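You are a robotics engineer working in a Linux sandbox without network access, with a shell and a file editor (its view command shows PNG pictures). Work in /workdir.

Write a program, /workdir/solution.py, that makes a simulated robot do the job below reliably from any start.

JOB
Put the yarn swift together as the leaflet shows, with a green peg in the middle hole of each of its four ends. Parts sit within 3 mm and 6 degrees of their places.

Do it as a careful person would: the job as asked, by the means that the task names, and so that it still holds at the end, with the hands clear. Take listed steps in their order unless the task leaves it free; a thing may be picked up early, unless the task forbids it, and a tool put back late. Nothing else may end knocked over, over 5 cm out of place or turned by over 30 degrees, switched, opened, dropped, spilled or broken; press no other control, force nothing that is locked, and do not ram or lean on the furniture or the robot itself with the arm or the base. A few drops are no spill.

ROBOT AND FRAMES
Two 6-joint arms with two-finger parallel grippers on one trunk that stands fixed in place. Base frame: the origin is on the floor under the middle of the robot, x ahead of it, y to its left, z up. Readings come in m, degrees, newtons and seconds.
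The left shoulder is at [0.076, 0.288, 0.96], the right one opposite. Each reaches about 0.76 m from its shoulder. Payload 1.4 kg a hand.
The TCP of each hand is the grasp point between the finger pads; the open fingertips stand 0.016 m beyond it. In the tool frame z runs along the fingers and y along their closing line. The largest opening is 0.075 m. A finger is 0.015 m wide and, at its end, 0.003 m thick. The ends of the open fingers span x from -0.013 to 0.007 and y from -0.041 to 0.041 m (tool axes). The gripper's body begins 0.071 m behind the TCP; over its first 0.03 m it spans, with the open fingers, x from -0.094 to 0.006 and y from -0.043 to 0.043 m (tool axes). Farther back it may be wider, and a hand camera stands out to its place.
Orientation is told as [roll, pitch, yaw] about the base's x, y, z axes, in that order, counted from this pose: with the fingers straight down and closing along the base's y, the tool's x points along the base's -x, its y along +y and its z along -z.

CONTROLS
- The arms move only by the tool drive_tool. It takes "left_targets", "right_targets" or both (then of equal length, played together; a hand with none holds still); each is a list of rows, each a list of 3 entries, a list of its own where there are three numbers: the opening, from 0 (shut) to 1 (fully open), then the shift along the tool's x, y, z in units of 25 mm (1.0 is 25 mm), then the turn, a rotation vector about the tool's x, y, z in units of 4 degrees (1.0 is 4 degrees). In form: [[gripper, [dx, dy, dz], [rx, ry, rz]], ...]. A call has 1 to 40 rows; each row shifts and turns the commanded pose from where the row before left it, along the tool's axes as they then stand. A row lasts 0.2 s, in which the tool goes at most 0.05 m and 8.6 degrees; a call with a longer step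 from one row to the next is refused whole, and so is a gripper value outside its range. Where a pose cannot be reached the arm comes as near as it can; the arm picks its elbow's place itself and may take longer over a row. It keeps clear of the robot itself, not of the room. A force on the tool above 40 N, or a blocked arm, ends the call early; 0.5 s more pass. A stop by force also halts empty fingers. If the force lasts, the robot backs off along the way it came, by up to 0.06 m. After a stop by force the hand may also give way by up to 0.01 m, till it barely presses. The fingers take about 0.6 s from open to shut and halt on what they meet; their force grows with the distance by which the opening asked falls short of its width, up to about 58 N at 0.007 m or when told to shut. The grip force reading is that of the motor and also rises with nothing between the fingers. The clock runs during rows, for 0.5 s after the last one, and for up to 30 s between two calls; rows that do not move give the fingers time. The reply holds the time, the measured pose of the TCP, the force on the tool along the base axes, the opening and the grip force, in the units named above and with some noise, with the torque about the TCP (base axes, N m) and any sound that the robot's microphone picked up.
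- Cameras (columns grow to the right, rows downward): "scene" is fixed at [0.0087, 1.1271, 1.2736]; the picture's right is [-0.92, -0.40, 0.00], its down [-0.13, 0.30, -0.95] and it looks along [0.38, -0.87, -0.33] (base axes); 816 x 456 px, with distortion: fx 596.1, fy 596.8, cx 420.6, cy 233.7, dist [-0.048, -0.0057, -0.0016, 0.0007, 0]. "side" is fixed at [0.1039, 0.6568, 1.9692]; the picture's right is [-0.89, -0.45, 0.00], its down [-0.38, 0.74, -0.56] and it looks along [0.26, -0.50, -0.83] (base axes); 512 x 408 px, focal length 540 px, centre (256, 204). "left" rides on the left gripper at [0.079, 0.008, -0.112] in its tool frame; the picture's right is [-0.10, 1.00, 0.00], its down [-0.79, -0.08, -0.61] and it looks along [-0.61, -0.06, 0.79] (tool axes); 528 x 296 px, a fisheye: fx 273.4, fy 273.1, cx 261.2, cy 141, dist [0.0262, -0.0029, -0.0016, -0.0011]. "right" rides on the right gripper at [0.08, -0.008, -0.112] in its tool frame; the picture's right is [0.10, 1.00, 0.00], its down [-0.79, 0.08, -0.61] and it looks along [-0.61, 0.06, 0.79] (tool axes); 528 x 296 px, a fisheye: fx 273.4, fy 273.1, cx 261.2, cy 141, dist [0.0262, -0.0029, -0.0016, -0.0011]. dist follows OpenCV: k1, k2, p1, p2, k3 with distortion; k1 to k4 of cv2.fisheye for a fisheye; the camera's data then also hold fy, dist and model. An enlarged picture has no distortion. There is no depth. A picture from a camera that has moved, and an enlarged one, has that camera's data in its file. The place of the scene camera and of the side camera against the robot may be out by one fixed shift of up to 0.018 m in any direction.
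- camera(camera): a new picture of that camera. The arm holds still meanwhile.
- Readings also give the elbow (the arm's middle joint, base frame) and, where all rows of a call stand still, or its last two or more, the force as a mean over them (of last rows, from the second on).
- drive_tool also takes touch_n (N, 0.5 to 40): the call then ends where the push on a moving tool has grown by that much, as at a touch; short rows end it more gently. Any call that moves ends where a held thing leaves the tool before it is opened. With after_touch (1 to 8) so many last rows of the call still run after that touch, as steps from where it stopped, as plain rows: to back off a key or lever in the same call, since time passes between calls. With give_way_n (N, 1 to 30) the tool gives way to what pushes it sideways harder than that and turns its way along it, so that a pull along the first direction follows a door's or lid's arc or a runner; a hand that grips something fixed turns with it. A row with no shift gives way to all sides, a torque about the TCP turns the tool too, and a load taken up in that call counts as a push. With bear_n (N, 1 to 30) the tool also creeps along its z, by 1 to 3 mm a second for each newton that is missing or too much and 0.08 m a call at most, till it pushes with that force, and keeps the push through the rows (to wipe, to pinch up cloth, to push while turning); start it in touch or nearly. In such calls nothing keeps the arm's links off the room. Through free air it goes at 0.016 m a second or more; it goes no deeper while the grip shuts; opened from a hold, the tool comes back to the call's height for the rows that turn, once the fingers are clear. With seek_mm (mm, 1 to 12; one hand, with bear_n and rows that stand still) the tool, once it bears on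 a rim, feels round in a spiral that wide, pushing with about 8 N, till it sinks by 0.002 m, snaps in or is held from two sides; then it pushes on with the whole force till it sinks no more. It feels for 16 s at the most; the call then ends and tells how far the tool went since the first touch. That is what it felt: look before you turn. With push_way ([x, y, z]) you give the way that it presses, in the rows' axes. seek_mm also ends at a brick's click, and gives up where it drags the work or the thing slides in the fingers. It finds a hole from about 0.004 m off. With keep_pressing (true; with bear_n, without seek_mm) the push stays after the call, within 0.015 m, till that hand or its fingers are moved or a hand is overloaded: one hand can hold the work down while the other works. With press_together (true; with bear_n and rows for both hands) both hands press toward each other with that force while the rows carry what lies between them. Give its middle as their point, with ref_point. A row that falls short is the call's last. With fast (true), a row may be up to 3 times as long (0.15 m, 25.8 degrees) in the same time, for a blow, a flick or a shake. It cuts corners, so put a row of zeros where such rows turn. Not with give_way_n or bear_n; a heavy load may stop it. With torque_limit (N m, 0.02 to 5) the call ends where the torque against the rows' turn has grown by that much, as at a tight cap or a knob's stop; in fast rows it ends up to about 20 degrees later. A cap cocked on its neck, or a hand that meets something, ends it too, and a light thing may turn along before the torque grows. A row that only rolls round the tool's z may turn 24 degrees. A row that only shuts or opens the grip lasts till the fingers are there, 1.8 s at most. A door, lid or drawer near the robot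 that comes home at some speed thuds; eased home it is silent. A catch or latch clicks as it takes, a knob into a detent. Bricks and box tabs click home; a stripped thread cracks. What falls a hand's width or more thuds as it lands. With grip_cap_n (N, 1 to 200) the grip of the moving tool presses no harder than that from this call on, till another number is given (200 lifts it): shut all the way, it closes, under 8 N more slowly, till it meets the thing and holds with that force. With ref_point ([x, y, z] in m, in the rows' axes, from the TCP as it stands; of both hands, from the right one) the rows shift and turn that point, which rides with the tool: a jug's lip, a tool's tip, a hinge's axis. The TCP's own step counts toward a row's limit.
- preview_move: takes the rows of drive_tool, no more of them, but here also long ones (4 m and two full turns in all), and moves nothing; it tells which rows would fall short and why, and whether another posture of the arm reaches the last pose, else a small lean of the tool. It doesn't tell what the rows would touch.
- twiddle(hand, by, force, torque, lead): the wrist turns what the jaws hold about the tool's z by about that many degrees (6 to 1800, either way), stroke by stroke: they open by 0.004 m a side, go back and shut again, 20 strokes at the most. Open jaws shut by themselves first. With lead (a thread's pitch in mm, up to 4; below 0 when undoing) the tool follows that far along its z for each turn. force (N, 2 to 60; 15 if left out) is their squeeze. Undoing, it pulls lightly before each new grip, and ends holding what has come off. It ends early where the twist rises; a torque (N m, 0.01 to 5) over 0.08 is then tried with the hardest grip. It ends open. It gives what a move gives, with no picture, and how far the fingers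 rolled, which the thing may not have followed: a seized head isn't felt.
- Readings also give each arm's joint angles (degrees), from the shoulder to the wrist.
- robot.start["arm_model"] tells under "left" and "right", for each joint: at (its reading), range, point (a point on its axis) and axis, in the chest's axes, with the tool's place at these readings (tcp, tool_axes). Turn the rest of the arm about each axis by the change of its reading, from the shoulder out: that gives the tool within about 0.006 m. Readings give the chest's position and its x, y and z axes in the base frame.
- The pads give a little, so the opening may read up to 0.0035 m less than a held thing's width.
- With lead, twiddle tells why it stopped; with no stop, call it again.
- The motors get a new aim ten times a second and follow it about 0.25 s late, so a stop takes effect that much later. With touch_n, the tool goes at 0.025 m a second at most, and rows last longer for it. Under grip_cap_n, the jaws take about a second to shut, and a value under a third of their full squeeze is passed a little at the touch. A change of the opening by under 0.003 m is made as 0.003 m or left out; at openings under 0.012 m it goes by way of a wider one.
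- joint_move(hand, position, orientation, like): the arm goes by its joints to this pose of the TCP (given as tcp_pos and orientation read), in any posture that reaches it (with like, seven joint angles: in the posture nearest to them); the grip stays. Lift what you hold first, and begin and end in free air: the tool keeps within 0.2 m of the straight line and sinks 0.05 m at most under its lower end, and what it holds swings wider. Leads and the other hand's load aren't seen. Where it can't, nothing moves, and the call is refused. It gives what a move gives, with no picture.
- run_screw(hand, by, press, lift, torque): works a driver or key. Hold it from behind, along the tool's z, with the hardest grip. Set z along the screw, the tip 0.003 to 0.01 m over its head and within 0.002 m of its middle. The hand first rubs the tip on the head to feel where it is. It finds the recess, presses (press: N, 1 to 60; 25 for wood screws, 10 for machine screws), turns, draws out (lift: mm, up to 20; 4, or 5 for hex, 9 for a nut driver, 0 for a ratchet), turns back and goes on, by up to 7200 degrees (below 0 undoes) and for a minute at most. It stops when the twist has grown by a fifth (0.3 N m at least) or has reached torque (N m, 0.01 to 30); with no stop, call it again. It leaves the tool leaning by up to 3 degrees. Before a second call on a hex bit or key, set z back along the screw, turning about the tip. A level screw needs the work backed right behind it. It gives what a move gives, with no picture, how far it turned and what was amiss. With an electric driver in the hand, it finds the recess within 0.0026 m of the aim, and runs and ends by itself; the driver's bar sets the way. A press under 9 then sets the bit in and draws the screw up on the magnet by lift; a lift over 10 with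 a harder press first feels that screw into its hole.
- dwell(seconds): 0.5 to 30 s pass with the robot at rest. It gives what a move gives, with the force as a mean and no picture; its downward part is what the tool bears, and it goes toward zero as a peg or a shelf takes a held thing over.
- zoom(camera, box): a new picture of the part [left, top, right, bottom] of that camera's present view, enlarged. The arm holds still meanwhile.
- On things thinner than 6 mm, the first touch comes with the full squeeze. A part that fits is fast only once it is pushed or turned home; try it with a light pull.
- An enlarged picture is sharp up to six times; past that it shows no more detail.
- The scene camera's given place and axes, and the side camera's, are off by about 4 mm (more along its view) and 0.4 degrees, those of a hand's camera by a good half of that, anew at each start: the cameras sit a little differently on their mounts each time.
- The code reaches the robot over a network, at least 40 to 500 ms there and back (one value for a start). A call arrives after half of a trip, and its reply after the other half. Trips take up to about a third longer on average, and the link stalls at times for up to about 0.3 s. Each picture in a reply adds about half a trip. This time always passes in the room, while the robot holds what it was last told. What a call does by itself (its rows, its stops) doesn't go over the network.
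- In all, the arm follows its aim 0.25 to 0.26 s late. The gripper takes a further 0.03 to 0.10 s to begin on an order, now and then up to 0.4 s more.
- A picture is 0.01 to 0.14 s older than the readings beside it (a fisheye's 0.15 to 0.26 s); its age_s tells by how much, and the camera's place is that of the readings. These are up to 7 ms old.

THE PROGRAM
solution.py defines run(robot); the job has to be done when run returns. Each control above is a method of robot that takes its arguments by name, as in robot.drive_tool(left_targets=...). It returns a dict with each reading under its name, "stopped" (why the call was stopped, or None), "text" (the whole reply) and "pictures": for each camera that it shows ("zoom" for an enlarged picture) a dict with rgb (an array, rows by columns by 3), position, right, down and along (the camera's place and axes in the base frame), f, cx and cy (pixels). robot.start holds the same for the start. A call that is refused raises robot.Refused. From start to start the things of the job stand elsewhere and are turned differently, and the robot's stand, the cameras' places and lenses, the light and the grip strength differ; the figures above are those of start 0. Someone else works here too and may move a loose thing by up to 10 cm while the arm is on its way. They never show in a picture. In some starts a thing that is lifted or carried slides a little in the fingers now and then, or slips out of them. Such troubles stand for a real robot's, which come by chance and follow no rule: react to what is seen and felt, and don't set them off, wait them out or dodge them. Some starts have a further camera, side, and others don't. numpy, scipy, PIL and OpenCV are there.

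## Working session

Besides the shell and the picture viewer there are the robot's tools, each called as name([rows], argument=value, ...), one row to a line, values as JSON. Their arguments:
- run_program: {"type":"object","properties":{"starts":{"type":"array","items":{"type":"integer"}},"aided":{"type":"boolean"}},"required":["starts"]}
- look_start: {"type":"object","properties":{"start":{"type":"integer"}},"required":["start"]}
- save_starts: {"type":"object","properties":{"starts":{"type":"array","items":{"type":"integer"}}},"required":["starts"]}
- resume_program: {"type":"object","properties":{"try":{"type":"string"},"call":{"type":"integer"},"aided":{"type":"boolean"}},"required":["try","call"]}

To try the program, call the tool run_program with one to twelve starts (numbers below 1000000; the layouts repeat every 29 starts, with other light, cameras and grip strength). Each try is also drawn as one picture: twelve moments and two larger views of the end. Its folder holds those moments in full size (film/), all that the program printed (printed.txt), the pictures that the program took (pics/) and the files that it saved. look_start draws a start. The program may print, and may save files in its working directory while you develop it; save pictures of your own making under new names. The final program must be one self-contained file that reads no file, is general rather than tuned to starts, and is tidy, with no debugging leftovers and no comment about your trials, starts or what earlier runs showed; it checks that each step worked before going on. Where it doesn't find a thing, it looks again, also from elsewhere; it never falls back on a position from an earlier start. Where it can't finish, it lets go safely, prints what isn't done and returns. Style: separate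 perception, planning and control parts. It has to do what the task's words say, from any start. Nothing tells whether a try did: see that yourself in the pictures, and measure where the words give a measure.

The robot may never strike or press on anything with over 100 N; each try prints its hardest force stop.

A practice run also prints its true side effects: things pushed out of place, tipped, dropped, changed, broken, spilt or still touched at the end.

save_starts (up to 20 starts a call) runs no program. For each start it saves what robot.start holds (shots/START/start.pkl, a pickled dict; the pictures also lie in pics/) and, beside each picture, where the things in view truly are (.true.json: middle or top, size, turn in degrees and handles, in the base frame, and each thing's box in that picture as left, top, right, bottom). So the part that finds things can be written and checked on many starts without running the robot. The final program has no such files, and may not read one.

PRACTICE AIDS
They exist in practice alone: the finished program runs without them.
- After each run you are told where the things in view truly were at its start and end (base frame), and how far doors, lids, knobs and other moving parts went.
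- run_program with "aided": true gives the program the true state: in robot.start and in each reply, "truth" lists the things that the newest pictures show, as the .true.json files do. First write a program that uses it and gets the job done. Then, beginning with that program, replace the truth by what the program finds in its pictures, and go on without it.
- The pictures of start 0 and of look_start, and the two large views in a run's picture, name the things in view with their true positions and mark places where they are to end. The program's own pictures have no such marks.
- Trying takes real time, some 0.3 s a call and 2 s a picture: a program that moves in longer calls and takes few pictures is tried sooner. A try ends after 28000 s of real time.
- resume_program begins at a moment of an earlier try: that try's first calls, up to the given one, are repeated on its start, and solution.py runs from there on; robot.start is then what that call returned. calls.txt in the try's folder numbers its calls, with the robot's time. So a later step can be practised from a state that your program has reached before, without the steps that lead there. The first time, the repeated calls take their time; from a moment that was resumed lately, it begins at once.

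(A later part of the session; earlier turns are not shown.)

```bash
cd /workdir; cat src/a_geometry.py
```

```text
"""Builds the yarn swift: base, cross foot, bearing disc, two arms, four pegs.

Every part is located by fitting its edge model to a hand camera's picture. The part in
the hand and the place where it belongs are measured in the same picture, so the arm's own
errors drop out. Lengths are in metres, angles in degrees unless a name says otherwise.
"""
import copy
import itertools
from dataclasses import dataclass, field, replace

import cv2
import numpy as np
from scipy.linalg import block_diag
from scipy.spatial.transform import Rotation

# ======================================================================================
# Geometry
# ======================================================================================

UP = np.array([0.0, 0.0, 1.0])
FINGERS_DOWN = np.diag([-1.0, 1.0, -1.0])


def rigid(rotation=np.eye(3), position=(0.0, 0.0, 0.0)):
    pose = np.eye(4)
    pose[:3, :3], pose[:3, 3] = rotation, position
    return pose


def inverse(pose):
    return np.linalg.inv(pose)


def carry(pose, points):
    """The points, given in the pose's frame, in the frame that the pose is given in."""
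    return np.asarray(points, float) @ pose[:3, :3].T + pose[:3, 3]


def shift(x=0.0, y=0.0, z=0.0):
    return rigid(position=(x, y, z))


def turn(axis, degrees):
    vector = np.zeros(3)
    vector["xyz".index(axis)] = np.radians(degrees)
    return rigid(cv2.Rodrigues(vector)[0])


def twist(vector):
    """The pose made of a shift (first three entries) and a rotation vector in radians."""
    return rigid(cv2.Rodrigues(np.asarray(vector[3:], float))[0], vector[:3])


def untwist(pose):
    return np.r_[pose[:3, 3], Rotation.from_matrix(pose[:3, :3]).as_rotvec()]


def swayed(pivot, vector):
    """The motion that shifts the pivot and turns about it, along the room's axes."""
    return shift(*pivot) @ twist(vector) @ shift(*-pivot)


def sway_between(first, second):
    return np.r_[second[:3, 3] - first[:3, 3], untwist(second @ inverse(first))[3:]]


def level(x, y, z, yaw=0.0):
    return shift(x, y, z) @ turn("z", yaw)


def raised(pose, height):
    return shift(z=height) @ pose


def pointing(tilt):
    """A tool frame whose fingers lean from straight down toward +x by tilt."""
    return turn("y", -tilt) @ rigid(FINGERS_DOWN)


def yaw_of(pose):
    return np.degrees(np.arctan2(pose[1, 0], pose[0, 0]))


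def lean_of(pose):
    """The angle between the pose's z axis and the vertical, either way up."""
    return np.degrees(np.arccos(min(1.0, abs(pose[2, 2]))))


def wrap(angle, period=360.0):
    return (angle + period / 2) % period - period / 2


def unit(vectors):
    vectors = np.asarray(vectors, float)
    return vectors / (np.linalg.norm(vectors, axis=-1, keepdims=True) + 1e-12)


def apart(first, second):
    """Distance and angle between two poses."""
    step = untwist(inverse(first) @ second)
    return np.linalg.norm(step[:3]), np.degrees(np.linalg.norm(step[3:]))


def spread(xy, z, lean, yaw):
    """Standard deviations of a pose, from millimetres and degrees."""
    return np.r_[np.r_[np.ones(2) * xy, z] / 1000, np.radians(np.r_[np.ones(2) * lean, yaw])]


# ======================================================================================
# The robot
# ======================================================================================

ARM_ROOT = {"left": np.array([0.06, 0.3, 0.96]), "right": np.array([0.06, -0.3, 0.96])}
SHOULDER_OUT, UPPER_ARM, FOREARM, WRIST_DROP = 0.02, 0.264, (0.245, 0.06), 0.074
TCP_FROM_WRIST = np.array([-0.044, 0.0, -0.1662])
JOINT_RANGE = np.array([[-140, 140], [-88, 118], [16, 175], [-88, 88], [-88, 88], [-118, 118]])
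JOINT_STIFFNESS = np.array([160, 160, 160, 30, 30, 30])     # newton metres a radian
FULL_OPENING = 0.075


def forward(side, joints):
    """The tool pose at these joint angles: swing, shoulder, elbow, pitch, roll, twist."""
    swing, shoulder, elbow, pitch, roll, spin = joints
    return (level(*ARM_ROOT[side], swing) @ shift(SHOULDER_OUT) @ turn("y", shoulder)
            @ shift(z=UPPER_ARM) @ turn("y", elbow - 90) @ shift(FOREARM[0], 0, FOREARM[1])
            @ turn("y", pitch - 90) @ shift(z=-WRIST_DROP) @ turn("x", roll) @ turn("z", spin)
            @ rigid(FINGERS_DOWN, TCP_FROM_WRIST))


def joints_of(side, poses):
    """Joint angles for one or many tool poses, and how far each is from a stretched arm."""
    hand = poses[..., :3, :3] @ FINGERS_DOWN
    wrist = poses[..., :3, 3] - hand @ TCP_FROM_WRIST - ARM_ROOT[side]
    swing = np.arctan2(wrist[..., 1], wrist[..., 0])
    c, s = np.cos(swing), np.sin(swing)
    outward = c[..., None] * hand[..., 0, :] + s[..., None] * hand[..., 1, :]
    across = c[..., None] * hand[..., 1, :] - s[..., None] * hand[..., 0, :]
    slope = np.arctan2(outward[..., 2], hand[..., 2, 2])
    roll = np.arcsin(np.clip(-across[..., 2], -1, 1))
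    spin = np.arctan2(across[..., 0], across[..., 1])
    out = np.hypot(wrist[..., 0], wrist[..., 1]) - SHOULDER_OUT + WRIST_DROP * np.sin(slope)
    up = wrist[..., 2] + WRIST_DROP * np.cos(slope)
    span, forearm = np.hypot(out, up), np.hypot(*FOREARM)
    bend = np.arccos(np.clip((span**2 - UPPER_ARM**2 - forearm**2) / (2 * UPPER_ARM * forearm), -1, 1))
    shoulder = np.arctan2(out, up) - np.arctan2(forearm * np.sin(bend), UPPER_ARM + forearm * np.cos(bend))
    elbow = bend + np.arctan2(FOREARM[1], FOREARM[0])
    joints = np.stack([swing, shoulder, elbow, np.pi + slope - shoulder - elbow, roll, spin], axis=-1)
    return np.degrees(joints), UPPER_ARM + forearm - span


class ArmModel:
    """An arm's kinematics and its errors, as far as its camera has revealed them.

    The errors are six lasting joint offsets, six that come and go with the posture (degrees),
    and a shift of the tool (millimetres).
    """
    LASTING, PASSING, SHIFT = [1.5, 2.0, 2.0, 4.0, 3.0, 3.0], 0.45, 3.0
    TIP_DOUBT = 0.006       # the readings are much truer in position than in orientation

    def __init__(self, side):
        self.side, self.errors, self.last_joints = side, np.zeros(15), np.zeros(6)
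        self.covariance = np.diag(np.r_[self.LASTING, [self.PASSING] * 6, [self.SHIFT] * 3]**2)
        slope = self._sensitivity(shift(*ARM_ROOT[side] + (0.38, 0, -0.1)) @ pointing(10))[:3]
        gain = self.covariance @ slope.T @ np.linalg.inv(slope @ self.covariance @ slope.T
                                                         + self.TIP_DOUBT**2 * np.eye(3))
        self.covariance -= gain @ slope @ self.covariance

    def true_pose(self, read, change=0.0):
        errors = self.errors + change
        joints = joints_of(self.side, read)[0] + errors[:6] + errors[6:12]
        return forward(self.side, joints) @ shift(*errors[12:] / 1000)

    def read_joints(self, poses):
        joints, slack = joints_of(self.side, np.asarray(poses) @ shift(*-self.errors[12:] / 1000))
        return joints - self.errors[:6] - self.errors[6:12], slack

    def read_pose(self, pose):
        return forward(self.side, self.read_joints(pose)[0])

    def margin(self, poses):
        """The room left at each pose: degrees to a joint's stop, or millimetres of stretch."""
        joints, slack = self.read_joints(poses)
        room = np.minimum(joints - JOINT_RANGE[:, 0], JOINT_RANGE[:, 1] - joints)
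        return np.minimum(room.min(axis=-1), 1000 * slack)

    def _sensitivity(self, read):
        pose = self.true_pose(read)
        return np.array([sway_between(pose, self.true_pose(read, 0.01 * step)) / 0.01 for step in np.eye(15)]).T

    def expect(self, read):
        """The tool's likely true pose at a new reading, and the covariance of that."""
        joints = joints_of(self.side, read)[0]
        kept = np.ones(15)
        kept[6:12] = 0.95 * np.exp(-np.linalg.norm(joints - self.last_joints) / 60)
        self.errors, self.last_joints = kept * self.errors, joints
        self.covariance = np.outer(kept, kept) * self.covariance + np.diag((1 - kept**2) * self.PASSING**2)
        slope = self._sensitivity(read)
        return self.true_pose(read), slope @ self.covariance @ slope.T + np.diag(spread(0.1, 0.1, 0.01, 0.01)**2)

    def learn(self, read, before, seen, after):
        """Takes in where a picture put the tool, with the doubts before and after it."""
        gain = self.covariance @ self._sensitivity(read).T @ np.linalg.inv(before)
        self.covariance -= gain @ (before - after) @ gain.T
        for _ in range(2):
            self.errors += gain @ sway_between(self.true_pose(read), seen)


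# A finger's cross-sections along the tool's z: (z, rear x, front x, thickness).
FINGER_SECTIONS = [(0.016, -0.013, 0.005, 0.003), (0.0, -0.022, 0.006, 0.007),
                   (-0.02, -0.036, 0.006, 0.014), (-0.058, -0.08, 0.006, 0.029),
                   (-0.075, -0.094, 0.006, 0.029)]
PALM = ((-0.094, -0.048, -0.2), (0.006, 0.048, -0.064))


def corners(low, high):
    return np.array(list(itertools.product(*zip(low, high))), float)


def gripper_hulls(opening):
    """Convex pieces of the gripper in the tool frame, each as its corner points."""
    hulls = [corners(*PALM)]
    for sign in (-1, 1):
        rings = [[(x, sign * (opening / 2 + y), z) for x in (rear, front) for y in (0, thick)]
                 for z, rear, front, thick in FINGER_SECTIONS]
        hulls += [np.array(a + b) for a, b in zip(rings, rings[1:])]
    return hulls


def gripper_points(opening):
    """Points on the fingers, and on the palm, wrist and camera, in the tool frame."""
    z, rear, front, thick = np.array(FINGER_SECTIONS[::-1]).T
    fingers = [(x, sign * (opening / 2 + y), height)
               for height in np.arange(0.016, -0.07, -0.006) for sign in (-1, 1)
               for x in np.linspace(np.interp(height, z, rear), np.interp(height, z, front), 5)
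               for y in (0, np.interp(height, z, thick))]
    palm = itertools.product(np.linspace(-0.094, 0.006, 7), np.linspace(-0.048, 0.048, 7),
                             np.linspace(-0.27, -0.064, 10))
    camera = itertools.product(np.linspace(0.02, 0.096, 6), (-0.022, 0, 0.022), (-0.128, -0.112, -0.096))
    return np.array(fingers), np.array(list(palm) + list(camera))


# ======================================================================================
# The parts
# ======================================================================================

TABLE = 0.74
BAR_WIDTH, BAR_HEIGHT, NOTCH_WIDTH, NOTCH_BEVEL = 0.034, 0.018, 0.0346, 0.0015
FOOT_LENGTH, ARM_LENGTH = 0.24, 0.32
BORE_RADIUS, HOLE_RADIUS, HOLE_OFFSETS = 0.0053, 0.005, (0.07, 0.105, 0.14)
PIN_RADIUS, PIN_TOP, PIN_BEVEL = 0.005, 0.051, 0.002
DISC_RADIUS, DISC_HEIGHT, DISC_BEVEL = 0.024, 0.012, 0.001
PEG_RADIUS, PEG_LENGTH, TENON_RADIUS, TENON_LENGTH = 0.0079, 0.085, 0.0048, 0.017
BOARD_SIZE, RAIL_TOP, SOCKET_TOP = (0.33, 0.25, 0.006), 0.014, 0.024

WOOD, DARK, GREEN, WHITE, SLATE, STEEL = range(6)
EDGE = np.dtype([("point", float, 3), ("tangent", float, 3), ("face", float, 3),
                 ("other_face", float, 3), ("colour", int), ("hole", bool)])


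def edge_samples(points, tangents, face, other_face, colour, hole=False):
    samples = np.zeros(len(points), EDGE)
    for name, value in zip(EDGE.names, (points, tangents, face, other_face, colour, hole)):
        samples[name] = value
    return samples


def straight_edge(start, end, face, other_face, colour, spacing=0.002):
    start, run = np.asarray(start, float), np.subtract(end, start)
    count = max(1, round(np.linalg.norm(run) / spacing))
    shares = (np.arange(count)[:, None] + 0.5) / count
    return edge_samples(start + shares * run, unit(run), face, other_face, colour)


def round_edge(centre, radius, face, other_face, colour, hole=False):
    """A circle about z; each of its two faces is given as (radial, axial) normal."""
    count = int(np.clip(radius / (0.00015 if colour == GREEN else 0.00025), 20, 72))
    angles = (np.arange(count) + 0.5) * 2 * np.pi / count
    radial = np.c_[np.cos(angles), np.sin(angles), 0 * angles]
    normals = [unit(out * radial + up * UP) for out, up in (face, other_face)]
    return edge_samples(centre + radius * radial, np.cross(UP, radial), *normals, colour, hole)


def hole_rims(x, radius, bottom, top, colour):
    return [round_edge((x, 0, z), radius, (0, way), (-1, 0), colour, hole=True)
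            for z, way in ((bottom, -1), (top, 1))]


@dataclass(eq=False)
class Shape:
    """Sharp edges, and the solids (boxes, and cylinders about z) that a part is made of."""
    colour: int
    edges: np.ndarray
    boxes: list = field(default_factory=list)        # (low corner, high corner)
    cylinders: list = field(default_factory=list)    # (radius, bottom, top, colour)

    def bounds(self):
        return self.edges["point"].min(axis=0), self.edges["point"].max(axis=0)

    def outline(self, eye):
        """The edges, with the lines at which the cylinders curve out of sight."""
        pieces, distance = [self.edges], np.hypot(eye[0], eye[1])
        toward = unit([eye[0], eye[1], 0.0])
        for (radius, bottom, top, colour), sign in itertools.product(self.cylinders, (-1, 1)):
            if distance > radius:
                share = radius / distance
                out = share * toward + sign * np.sqrt(1 - share**2) * np.cross(UP, toward)
                pieces.append(straight_edge(radius * out + bottom * UP, radius * out + top * UP,
                                            unit(out + 0.2 * toward), unit(out - 0.2 * toward),
                                            colour, spacing=0.001))
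        return np.concatenate(pieces)

    def distance(self, points):
        """How far each point is from the part; below zero inside it."""
        gaps = [np.maximum(low - points, points - high) for low, high in self.boxes]
        gaps += [np.c_[np.hypot(points[:, 0], points[:, 1]) - radius,
                       np.maximum(bottom - points[:, 2], points[:, 2] - top)]
                 for radius, bottom, top, _ in self.cylinders]
        return np.min([np.linalg.norm(np.maximum(gap, 0), axis=1) + np.minimum(gap.max(axis=1), 0)
                       for gap in gaps], axis=0)

    def hides(self, points, eye):
        """Whether the sight line from each point to the eye passes through the part."""
        rays = eye - points
        rays[abs(rays) < 1e-9] = 1e-9
        hidden = np.zeros(len(points), bool)
        for low, high in self.boxes:
            a, b = (low - points) / rays, (high - points) / rays
            enter, leave = np.minimum(a, b).max(axis=1), np.maximum(a, b).min(axis=1)
            hidden |= (leave > np.maximum(enter, 0)) & (enter < 1)
        for radius, bottom, top, _ in self.cylinders:
            square = (rays[:, :2]**2).sum(axis=1)
            middle = -(points[:, :2] * rays[:, :2]).sum(axis=1) / square
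            half = middle**2 - ((points[:, :2]**2).sum(axis=1) - radius**2) / square
            root = np.sqrt(np.maximum(half, 0))
            a, b = (bottom - points[:, 2]) / rays[:, 2], (top - points[:, 2]) / rays[:, 2]
            enter = np.maximum(middle - root, np.minimum(a, b))
            leave = np.minimum(middle + root, np.maximum(a, b))
            hidden |= (half > 0) & (leave > np.maximum(enter, 0)) & (enter < 1)
        return hidden


def bar_shape(length, colour, notch_up, holes=(), pin=False):
    """A bar along x with a half-lap notch; the origin is the middle of the notch's floor."""
    w, h, n, b = BAR_WIDTH / 2, BAR_HEIGHT / 2, NOTCH_WIDTH / 2, NOTCH_BEVEL
    way, end = (1 if notch_up else -1), length / 2
    half = [(end, -h), (end, h), (n + b, h), (n, h - b), (n, 0)]
    profile = np.array([(x, 0, way * z) for x, z in half + [(-x, z) for x, z in half[::-1]]])
    runs = np.roll(profile, -1, axis=0) - profile
    normals = way * unit(np.cross((0, 1, 0), runs))
    edges, side = [], np.array([0, w, 0])
    for i, (point, run, normal) in enumerate(zip(profile, runs, normals)):
        edges += [straight_edge(point + s * side, point + run + s * side, normal, (0, s, 0), colour)
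                  for s in (-1, 1)]
        if point[2] != 0:
            edges.append(straight_edge(point - side, point + side, normals[i - 1], normal, colour))
    for x in holes:
        edges += hole_rims(x, HOLE_RADIUS, -h, h, colour) + hole_rims(-x, HOLE_RADIUS, -h, h, colour)
    cylinders = []
    if pin:
        cylinders = [(PIN_RADIUS, 0.0, PIN_TOP - PIN_BEVEL, STEEL)]
        edges += [round_edge((0, 0, PIN_TOP - PIN_BEVEL), PIN_RADIUS, (1, 1), (1, 0), STEEL),
                  round_edge((0, 0, PIN_TOP), PIN_RADIUS - PIN_BEVEL, (0, 1), (1, 1), STEEL)]
    else:
        edges += hole_rims(0.0, BORE_RADIUS, *sorted((0.0, -way * h)), colour)
    blocks = [(-end, end, -h, 0), (n + b, end, 0, h), (-end, -n - b, 0, h),
              (n, n + b, 0, h - b), (-n - b, -n, 0, h - b)]
    boxes = [(np.array([x0, -w, min(way * z0, way * z1)]), np.array([x1, w, max(way * z0, way * z1)]))
             for x0, x1, z0, z1 in blocks]
    return Shape(colour, np.concatenate(edges), boxes, cylinders)


def disc_shape():
    """The bearing disc about z; the origin is its middle."""
    h, b, edges = DISC_HEIGHT / 2, DISC_BEVEL, []
    for way in (-1, 1):
        edges += [round_edge((0, 0, way * h), DISC_RADIUS - b, (0, way), (1, way), WHITE),
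                  round_edge((0, 0, way * (h - b)), DISC_RADIUS, (1, way), (1, 0), WHITE),
                  round_edge((0, 0, way * (h - b)), BORE_RADIUS, (0, way), (-1, 0), WHITE, hole=True)]
    return Shape(WHITE, np.concatenate(edges), cylinders=[(DISC_RADIUS, b - h, h - b, WHITE)])


def peg_shape(tenon):
    """A peg along z; the origin is the middle of its shoulder, with the tenon below."""
    b, tip = 0.001, 0.0015
    edges = [round_edge((0, 0, PEG_LENGTH), PEG_RADIUS - b, (0, 1), (1, 1), GREEN),
             round_edge((0, 0, PEG_LENGTH - b), PEG_RADIUS, (1, 1), (1, 0), GREEN),
             round_edge((0, 0, 0), PEG_RADIUS, (0, -1), (1, 0), GREEN)]
    cylinders = [(PEG_RADIUS, 0.0, PEG_LENGTH - b, GREEN)]
    if tenon:
        edges += [round_edge((0, 0, tip - TENON_LENGTH), TENON_RADIUS, (1, -1), (1, 0), WOOD),
                  round_edge((0, 0, -TENON_LENGTH), TENON_RADIUS - tip, (0, -1), (1, -1), WOOD)]
        cylinders.append((TENON_RADIUS, tip - TENON_LENGTH, 0.0, WOOD))
    return Shape(GREEN, np.concatenate(edges), cylinders=cylinders)


def board_shape():
    """The slate-coloured top of a parts board; the origin is its middle."""
    x, y = BOARD_SIZE[0] / 2, BOARD_SIZE[1] / 2
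    ring = np.array([(x, y, 0), (-x, y, 0), (-x, -y, 0), (x, -y, 0)])
    edges = [straight_edge(a, b, UP, unit(0.1 * unit(a + b) - UP), SLATE, spacing=0.005)
             for a, b in zip(ring, np.roll(ring, -1, axis=0))]
    return Shape(SLATE, np.concatenate(edges), [(np.array([-x, -y, -BOARD_SIZE[2]]), np.array([x, y, -0.001]))])


BASE = bar_shape(FOOT_LENGTH, DARK, True, pin=True)
FOOT = bar_shape(FOOT_LENGTH, DARK, False)
LOWER_ARM = bar_shape(ARM_LENGTH, WOOD, True, HOLE_OFFSETS)
UPPER_ARM_BAR = bar_shape(ARM_LENGTH, WOOD, False, HOLE_OFFSETS)
DISC, BOARD = disc_shape(), board_shape()
PEG, SEATED_PEG = peg_shape(tenon=True), peg_shape(tenon=False)
```

```bash
cd /workdir; sed -n 1,420p src/b_perception.py
```

```text
# ======================================================================================
# Perception
# ======================================================================================

GRIPPER_GREY = 0.25     # the fingers' brightness where the table's is 1
MAP_STEP = 0.002
MAP_X, MAP_Y = np.arange(0.15, 0.95, MAP_STEP), np.arange(-0.75, 0.75, MAP_STEP)


def ramp(values, zero, one):
    return np.clip((values - zero) / (one - zero), 0, 1)


def likeness(rgb, colour):
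    """How much each white-balanced pixel looks like the colour class, from 0 to 1."""
    logs = np.log(np.maximum(rgb, 0) + 0.01)
    red, blue, light = logs[..., 0] - logs[..., 1], logs[..., 2] - logs[..., 1], rgb[..., 1]
    if colour == WOOD:
        return ramp(blue, -0.1, -0.25) * ramp(red, -0.1, 0.03) * ramp(red + 0.35 * blue, 0.2, 0.12) \
            * ramp(light, 0.2, 0.35)
    if colour == DARK:
        return ramp(red, 0.05, 0.18) * ramp(red + 0.35 * blue, 0.04, 0.11) * ramp(light, 0.8, 0.55)
    if colour == GREEN:
        return ramp(red, -0.15, -0.35) * ramp(blue, -0.03, -0.15)
    if colour == SLATE:
        return ramp(blue - red, -0.2, -0.05) * ramp(red, -0.35, -0.2) * ramp(light, 0.8, 0.6)
    grey = ramp(np.hypot(red, blue), 0.22, 0.12)
    return grey * ramp(light, 0.25, 0.5) if colour == WHITE else grey * ramp(light, 1.0, 0.5)


def likenesses(rgb, colours):
    """The likeness of each column of pixels to its own colour class."""
    like = np.zeros(rgb.shape[:2])
    for colour in set(colours):
        like[:, colours == colour] = likeness(rgb[:, colours == colour], colour)
    return like


def whiteness(rgb):
    """Like the white class, but only where it is well lit."""
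    return likeness(rgb, WHITE) * ramp(rgb[..., 1], 0.55, 0.9)


def camera_pose(shot):
    axes = np.array([shot["right"], shot["down"], shot["along"]]).T
    left, _, right = np.linalg.svd(axes)
    return rigid(left @ right, shot["position"])


class Picture:
    """An enlarged, distortion-free picture of a hand camera, placed in the room."""

    def __init__(self, shot, mount, tool, doubt, opening, gains=None):
        self.tool, self.pose, self.doubt = tool, tool @ mount, doubt
        self.focal, self.centre = shot["f"], np.array([shot["cx"], shot["cy"]]) - 0.5
        raw = cv2.GaussianBlur(shot["rgb"].astype(np.float32), (0, 0), 0.6)
        self.size = np.array(raw.shape[1::-1])
        gripper = np.zeros(raw.shape[:2], np.uint8)
        for hull in gripper_hulls(opening):
            outline = np.clip(self.project(carry(tool, hull))[0], -1e5, 1e5)
            cv2.fillConvexPoly(gripper, cv2.convexHull(outline.round().astype(np.int32)), 1)
        self.gains = self._white_balance(raw, gripper) if gains is None else gains
        self.rgb = raw * self.gains
        margin = 2 * int(0.012 * self.focal) + 1
        self.clear = 1.0 - cv2.dilate(gripper, np.ones((margin, margin), np.uint8)).astype(np.float32)

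    @staticmethod
    def _white_balance(raw, gripper):
        """Gains that make the grey fingers neutral and the brightest wide grey surface 1."""
        fingers = raw[cv2.erode(gripper, np.ones((25, 25), np.uint8)) > 0]
        fingers = fingers[fingers[:, 1] <= np.percentile(fingers[:, 1], 70)]
        gains = GRIPPER_GREY / np.median(fingers, axis=0)
        seen = (raw * gains)[(gripper == 0) & (whiteness(raw * gains) > 0.5)]
        if len(seen) > 0.1 * gripper.size:
            gains = gains / np.percentile(seen[:, 1], 70)
        return gains.astype(np.float32)

    @property
    def eye(self):
        return self.pose[:3, 3]

    def moved(self, motion):
        other = copy.copy(self)
        other.tool, other.pose = motion @ self.tool, motion @ self.pose
        return other

    def project(self, points):
        """Pixels and depths of points of the room."""
        local = (points - self.eye) @ self.pose[:3, :3]
        depth = local[..., 2]
        return local[..., :2] / np.maximum(depth, 0.005)[..., None] * self.focal + self.centre, depth

    def remoteness(self, point):
        """How far a point seems to shift over the table for each radian that the camera errs."""
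        sight = self.eye - point
        return sight @ sight / max(sight[2], 0.001)

    def sample(self, image, pixels):
        pixels = pixels.astype(np.float32)
        return cv2.remap(image, pixels[..., 0], pixels[..., 1], cv2.INTER_LINEAR)

    def shows(self, points, border=2.0):
        pixels, depth = self.project(points)
        inside = (depth > 0.02) & np.all((pixels > border) & (pixels < self.size - 1 - border), axis=-1)
        return inside & (self.sample(self.clear, pixels[None])[0] > 0.99)

    def from_above(self, image, height):
        """The image laid on the level plane at this height, and where the plane is in view."""
        x, y = np.meshgrid(MAP_X, MAP_Y, indexing="ij")
        pixels, depth = self.project(np.stack([x, y, np.full_like(x, height)], axis=-1))
        seen = (self.sample(self.clear, pixels) > 0.99) & (depth > 0.02)
        return self.sample(image.astype(np.float32), pixels), seen.astype(np.float32)


@dataclass
class Item:
    """A part at a pose; spread tells how far it may be from there."""
    shape: Shape
    pose: np.ndarray
    spread: np.ndarray = field(default_factory=lambda: spread(5, 3, 2, 4))
    held: bool = False
    pivot: np.ndarray = field(default_factory=lambda: np.zeros(3))  # the point that it would turn about
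    support: float = 0.0    # the share of its outline that the picture bears out
    merit: float = 0.0      # edge points borne out around its middle, less those that are not
    seen: int = 0           # outline points in view
    information: np.ndarray = None    # how tightly the picture fixes it, in its own axes
    remoteness: float = 0.0           # of the view that it was seen in

    @property
    def place(self):
        return self.pose[:3, 3]

    @property
    def found(self):
        return self.seen >= 25 and self.support >= 0.55

    def moved(self, motion):
        return replace(self, pose=motion @ self.pose)


def visible_edges(picture, item, scene):
    """The item's edge samples that the picture should show, with a flag for outline edges."""
    eye = carry(inverse(item.pose), picture.eye)
    edges = item.shape.outline(eye)
    sight = unit(eye - edges["point"])
    one, other = (edges["face"] * sight).sum(axis=1), (edges["other_face"] * sight).sum(axis=1)
    outline = (one * other < 0) & ~edges["hole"]
    keep = np.where(edges["hole"], one > 0.15, outline | (np.minimum(one, other) > 0.3))
    keep &= picture.shows(carry(item.pose, edges["point"]))
    edges, outline = edges[keep], outline[keep]
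    lifted = edges["point"] + 0.0002 * (edges["face"] + edges["other_face"])
    lifted[edges["hole"]] += 0.002 * edges["face"][edges["hole"]]
    keep = np.ones(len(edges), bool)
    for body in scene:
        local = inverse(body.pose)
        keep &= ~body.shape.hides(carry(local @ item.pose, lifted), carry(local, picture.eye))
    return edges[keep], outline[keep]


def edge_frames(picture, pose, edges):
    """Each edge sample's pixel, its direction there, and the outward direction across it."""
    points, rotation = carry(pose, edges["point"]), pose[:3, :3]
    pixels = picture.project(points)[0]
    along = unit(picture.project(points + 1e-4 * edges["tangent"] @ rotation.T)[0] - pixels)
    outward = np.where(edges["hole"][:, None], edges["other_face"], edges["face"] + edges["other_face"])
    lean = picture.project(points + 1e-4 * outward @ rotation.T)[0] - pixels
    across = along[:, ::-1] * (1, -1)
    return pixels, along, across * np.where((across * lean).sum(axis=1) < 0, -1, 1)[:, None]


def slide(picture, items, scene, reach=0.024):
    """The motion over the table that brings the items to where their outlines show best."""
    samples = []
    for item in items:
        edges, outline = visible_edges(picture, item, scene)
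        edges = edges[(outline | edges["hole"]) & (edges["colour"] == item.shape.colour)]
        samples.append((edges, carry(item.pose, edges["point"]), edge_frames(picture, item.pose, edges)[2]))
    edges, points, across = (np.concatenate(part) for part in zip(*samples))
    if len(edges) < 10:
        return np.eye(4)
    edges, points, across = (part[::1 + len(part) // 120] for part in (edges, points, across))
    steps = np.arange(-reach, reach + 0.001, 0.002)
    shifts = np.array(list(itertools.product(steps, steps, [0.0])))
    best = (-1.0, None)
    for yaw in np.arange(-6, 6.1, 1.5) if items[0].shape.boxes else [0.0]:
        turned = swayed(items[0].place, np.radians([0, 0, 0, 0, 0, yaw]))
        pixels = picture.project(carry(turned, points) + shifts[:, None])[0]
        inner, outer = (picture.sample(picture.rgb, pixels + way * across) for way in (-2.5, 2.5))
        lighter = inner.mean(axis=2) - outer.mean(axis=2)
        contrast = np.linalg.norm(inner - outer, axis=2) / (0.15 + np.minimum(inner, outer).mean(axis=2))
        kind = np.where(edges["hole"], lighter > 0, 1.3 - likenesses(outer, edges["colour"]))
        score = np.sqrt(np.minimum(contrast, 0.4)) * kind * likenesses(inner, edges["colour"])
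        score = (score * picture.sample(picture.clear, pixels)).mean(axis=1)
        score *= 1 - 0.15 * np.linalg.norm(shifts, axis=1) / reach - 0.01 * abs(yaw)
        if score.max() > best[0]:
            best = score.max(), shift(*shifts[score.argmax()]) @ turned
    return best[1]


@dataclass
class Match:
    """Edge samples of a part, each with the picture's edge that was found for it."""
    edges: np.ndarray
    outline: np.ndarray     # whether the sample is on the part's outline
    targets: np.ndarray     # pixels
    across: np.ndarray
    valid: np.ndarray
    likeness: np.ndarray    # of the pixels on the part's side
    contrast: np.ndarray


def match_edges(picture, pose, edges, outline, reach):
    """For each edge sample, the best fitting image edge within reach pixels across it."""
    pixels, along, across = edge_frames(picture, pose, edges)
    steps = np.arange(-reach - 2, reach + 2.01, 0.5)
    track = pixels[:, None] + steps[:, None] * across[:, None]
    colours = sum(picture.sample(picture.rgb, track + side * along[:, None]) for side in (-1, 0, 1)) / 3
    clear = picture.sample(picture.clear, track) > 0.99
    like = likenesses(colours.swapaxes(0, 1), edges["colour"]).T
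    slope = np.linalg.norm(colours[:, 2:] - colours[:, :-2], axis=2)[:, 2:-2]
    light = colours.mean(axis=2)
    inner, outer = like[:, :-8], like[:, 8:]
    darker = light[:, :-8] - light[:, 8:]
    kind = np.where(outline[:, None], 1.15 - outer, 0.3)
    kind = np.where(edges["hole"][:, None], darker > 0, kind) * (inner + 0.05)
    here = slope[:, 1:-1]
    contrast = here / (0.15 + np.minimum(light[:, :-8], light[:, 8:]))
    peak = (here >= slope[:, :-2]) & (here >= slope[:, 2:]) & (contrast > 0.035) & clear[:, 4:-4]
    score = peak * np.sqrt(contrast) * kind * np.exp(-(steps[4:-4] / reach)**2)
    best, rows = score.argmax(axis=1), np.arange(len(edges))
    before, at, after = (slope[rows, best + k] for k in range(3))
    offset = steps[best + 4] + 0.25 * (before - after) / np.minimum(before - 2 * at + after, -1e-9)
    valid = (score[rows, best] > 0) & (abs(offset) < reach + 1)
    targets = pixels + np.where(valid, offset, 0)[:, None] * across
    return Match(edges, outline, targets, across, valid, inner[rows, best], contrast[rows, best])


def edge_equations(picture, points, match):
    """Pixel misses, and how they change as each point moves through the room."""
    (pixels, depth), targets, across = picture.project(points), match.targets, match.across
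    slant = (pixels - picture.centre) / picture.focal
    gradient = np.c_[across, -(across * slant).sum(axis=1)] * (picture.focal / depth)[:, None]
    return ((pixels - targets) * across).sum(axis=1), gradient @ picture.pose[:3, :3].T


def lever(pose, points, gradient):
    return np.c_[gradient @ pose[:3, :3], np.cross(points - pose[:3, 3], gradient) @ pose[:3, :3]]


def fit(picture, items, others=()):
    """Moves the camera and the items, each within its doubt, until their edges match.

    Others only hide things. Returns the corrected picture and the moved items.
    """
    prior = block_diag(np.linalg.inv(picture.doubt), *[np.diag(item.spread**-2) for item in items])
    state = np.zeros(len(prior))

    def placed():
        sway = swayed(picture.tool[:3, 3], state[:6])
        return picture.moved(sway), [
            replace(item, pose=(sway if item.held else np.eye(4)) @ item.pose @ swayed(item.pivot, own),
                    support=0.0, seen=0)
            for item, own in zip(items, state[6:].reshape(-1, 6))]

    widest = np.array([np.clip(1.6 * item.spread[2 * item.held], 0.004 * (not item.held), 0.02) * picture.focal
                       / np.linalg.norm(item.place - picture.eye) for item in items]).clip(3, 40)
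    for radii in np.round(np.vstack([widest, np.geomspace(widest, 2, 6), np.full(len(items), 2)])):
        view, current = placed()
        matches = {}
        for k, item in enumerate(current):
            edges, outline = visible_edges(view, item, current + list(others))
            if len(edges):
                matches[k] = match_edges(view, item.pose, edges, outline, radii[k])
        for _ in range(3):
            normal, pull = prior.copy(), -prior @ state
            for k, match in matches.items():
                points = carry(current[k].pose, match.edges["point"])
                miss, gradient = edge_equations(view, points, match)
                rows = np.c_[lever(shift(*view.tool[:3, 3]), points, gradient) * (0 if items[k].held else -1),
                             lever(current[k].pose @ shift(*items[k].pivot), points, gradient)]
                scale = max(0.5, radii[k] / 4)
                weight = match.valid / (1 + (miss / scale)**2)**1.5 / (4 * scale**2)
                weight[points[:, 2] < TABLE + 0.002] *= 0.25    # shadows blur the edges on the table
                # A peg has flats, so its girth is left free: it tells nothing about the distance.
                girth = weight * (match.edges["colour"] == GREEN) * (abs(match.edges["tangent"][:, 2]) > 0.9)
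                weighted = rows.T * weight - np.outer(rows.T @ girth, girth) / (girth.sum() + 1)
                columns = np.r_[:6, 6 * k + 6:6 * k + 12]
                normal[np.ix_(columns, columns)] += weighted @ rows
                pull[columns] -= weighted @ miss
            state = state + np.linalg.solve(normal, pull)
            view, current = placed()
    view.doubt = np.linalg.inv(normal)[:6, :6]
    for k, match in matches.items():
        own = slice(6 * k + 6, 6 * k + 12)
        current[k].information = normal[own, own]
        judge(view, current[k], match)
    return view, current


def judge(picture, item, match):
    """Notes how well the picture bears the item out, by its weaker kind of edges."""
    edges = match.edges
    near = match.valid & (abs(edge_equations(picture, carry(item.pose, edges["point"]), match)[0]) < 1.2)
    coloured = match.likeness > 0.25
    good = near & (coloured | (match.contrast > 0.12) | (edges["colour"] == STEEL))
    telling = match.outline | edges["hole"]
    lengthwise = abs(edges["tangent"][:, np.subtract(*item.shape.bounds()).argmin()]) > 0.9999
    shares = [good[group].mean() for group in (telling & lengthwise, telling & ~lengthwise) if group.sum() >= 8]
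    item.support = min(shares, default=0.0) * ramp((good & coloured).sum() / max(good.sum(), 1), 0.05, 0.3)
    item.seen = int(telling.sum())
    item.remoteness = picture.remoteness(item.place)
    middle = abs(edges["point"][:, 0]) < 0.021
    item.merit = (good & middle).sum() - 2.0 * (telling & middle & ~good).sum()


def peaks(score, threshold, gap, count):
    """Map cells of the best scores, at least gap apart."""
    score, found = score.copy(), []
    while len(found) < count and score.max() > threshold:
        i, j = np.unravel_index(score.argmax(), score.shape)
        found.append((i, j))
        cv2.circle(score, (int(j), int(i)), int(gap / MAP_STEP), -1.0, -1)
    return found


def spot_slabs(picture, like, length, width, height, count=4):
    """Level poses at which a rectangle of this likeness and size may lie, best first."""
    like, seen = picture.from_above(like, height)
    evidence = cv2.resize((2 * like - 1) * seen, None, fx=0.5, fy=0.5, interpolation=cv2.INTER_AREA)
    rows, columns = evidence.shape
    side = int(np.hypot(rows, columns)) + 1
    inner = [int(size / MAP_STEP / 4) * 2 + 1 for size in (length, width)]
    outer = [inner[0] + 10, inner[1] + 6]
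    best, best_yaw = np.full(evidence.shape, -1, np.float32), np.zeros(evidence.shape)
    for yaw in range(-90, 90, 3):
        warp = cv2.getRotationMatrix2D((columns / 2, rows / 2), -yaw, 1)
        warp[:, 2] += (side / 2 - columns / 2, side / 2 - rows / 2)
        turned = cv2.warpAffine(evidence, warp, (side, side))
        core, whole = (cv2.boxFilter(turned, -1, tuple(size[::-1]), normalize=False) for size in (inner, outer))
        ring = np.prod(outer) - np.prod(inner)
        score = 0.6 * core / np.prod(inner) - 0.4 * (whole - core) / ring
        score = cv2.warpAffine(score, warp, (columns, rows), flags=cv2.INTER_LINEAR | cv2.WARP_INVERSE_MAP)
        best_yaw[score > best], best = yaw, np.maximum(score, best)
    best = cv2.resize(best, None, fx=2, fy=2, interpolation=cv2.INTER_CUBIC)
    return [level(MAP_X[i], MAP_Y[j], height, best_yaw[i // 2, j // 2])
            for i, j in peaks(best, 0.35, max(0.03, width), count)]


def spot_discs(picture, height, count=4):
    """Level poses at which a white ring with a dark hole may lie, best first."""
    light, seen = picture.from_above(np.log(picture.rgb[..., 1] + 0.05), height)
    white = picture.from_above(whiteness(picture.rgb), height)[0]
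    radius = np.hypot(*np.mgrid[-18:19, -18:19]) * MAP_STEP

    def mean(image, near, far):
        kernel = ((radius >= near) & (radius <= far)).astype(np.float32)
        return cv2.filter2D(image, -1, kernel / kernel.sum())

    face = mean(light, 0.009, 0.019)
    blotchy = np.sqrt(np.maximum(mean(light**2, 0.009, 0.019) - face**2, 0))
    score = np.minimum(face - mean(light, 0, 0.003), 0.5) + np.minimum(face - mean(light, 0.027, 0.034), 0.3)
    score = (score - 3 * blotchy) * (mean(white * seen, 0.009, 0.019) > 0.8) * seen
    return [level(MAP_X[i], MAP_Y[j], height) for i, j in peaks(score, 0.12, 0.03, count)]


def spot_pegs(picture, height, count=6):
    """Poses at which a peg may stand with its shoulder at this height, best first."""
    green = likeness(picture.rgb, GREEN)

    def layer(z):
        like, seen = picture.from_above(green, height + z)
        return cv2.blur((2 * like - 1) * seen, (5, 5))

    body = np.mean([layer(z) for z in np.linspace(0.005, PEG_LENGTH - 0.005, 6)], axis=0)
    ends = np.mean([layer(z) for z in (-0.022, -0.014, PEG_LENGTH + 0.014)], axis=0)
    return [level(MAP_X[i], MAP_Y[j], height) for i, j in peaks(0.7 * body - 0.3 * ends, 0.55, 0.04, count)]


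def spot(picture, shape):
    """Guesses at where things of this shape are in the picture."""
    if shape is BOARD:
        like = np.max([likeness(picture.rgb, colour) for colour in (SLATE, WOOD, DARK, GREEN)], axis=0)
        return [Item(shape, pose, spread(30, 3, 0.6, 8))
                for pose in spot_slabs(picture, like, *BOARD_SIZE[:2], TABLE + BOARD_SIZE[2], count=3)]
    if shape is DISC:
        return [Item(shape, raised(pose, -DISC_HEIGHT / 2), spread(3, 4, 4, 0.01))
                for pose in spot_discs(picture, TABLE + 0.016)]
    if shape is SEATED_PEG:
        return [Item(shape, pose, spread(4, 2, 1, 0.01)) for pose in spot_pegs(picture, TABLE + SOCKET_TOP)]
    length = 2 * shape.bounds()[1][0]
    return [Item(shape, raised(pose, -0.005), spread(6, 8, (0.5, 2), 6))
            for pose in spot_slabs(picture, likeness(picture.rgb, shape.colour), length, BAR_WIDTH, TABLE + 0.022)]


PEGS = ("first peg", "second peg", "third peg", "fourth peg")
BOARDS = ("one board", "other board")
FEET, ARMS = ("base", "cross foot"), ("lower arm", "upper arm")
STAND = (*FEET, "disc")
SHAPES = {**dict.fromkeys(BOARDS, BOARD), "base": BASE, "cross foot": FOOT, "lower arm": LOWER_ARM,
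          "upper arm": UPPER_ARM_BAR, **dict.fromkeys(PEGS, SEATED_PEG), "disc": DISC}
TWINS = {BASE: FOOT, FOOT: BASE, LOWER_ARM: UPPER_ARM_BAR, UPPER_ARM_BAR: LOWER_ARM}


class Scene:
    """Where the things were last seen."""

    def __init__(self):
        self.things = {}
        self.built = {}     # the parts of the swift so far, each with its place on the base
        self.swift = None   # the base's pose, as all the parts on its pin tell it
        self.spin = 0.0     # how far the arms have turned on the pin

    def besides(self, *names):
        return [item for name, item in self.things.items() if name not in names]

    def boards(self):
        return [self.things[name] for name in BOARDS if name in self.things]

    def place_of(self, name):
        return self.swift @ turn("z", 0.0 if name in STAND else self.spin) @ self.built[name]
```

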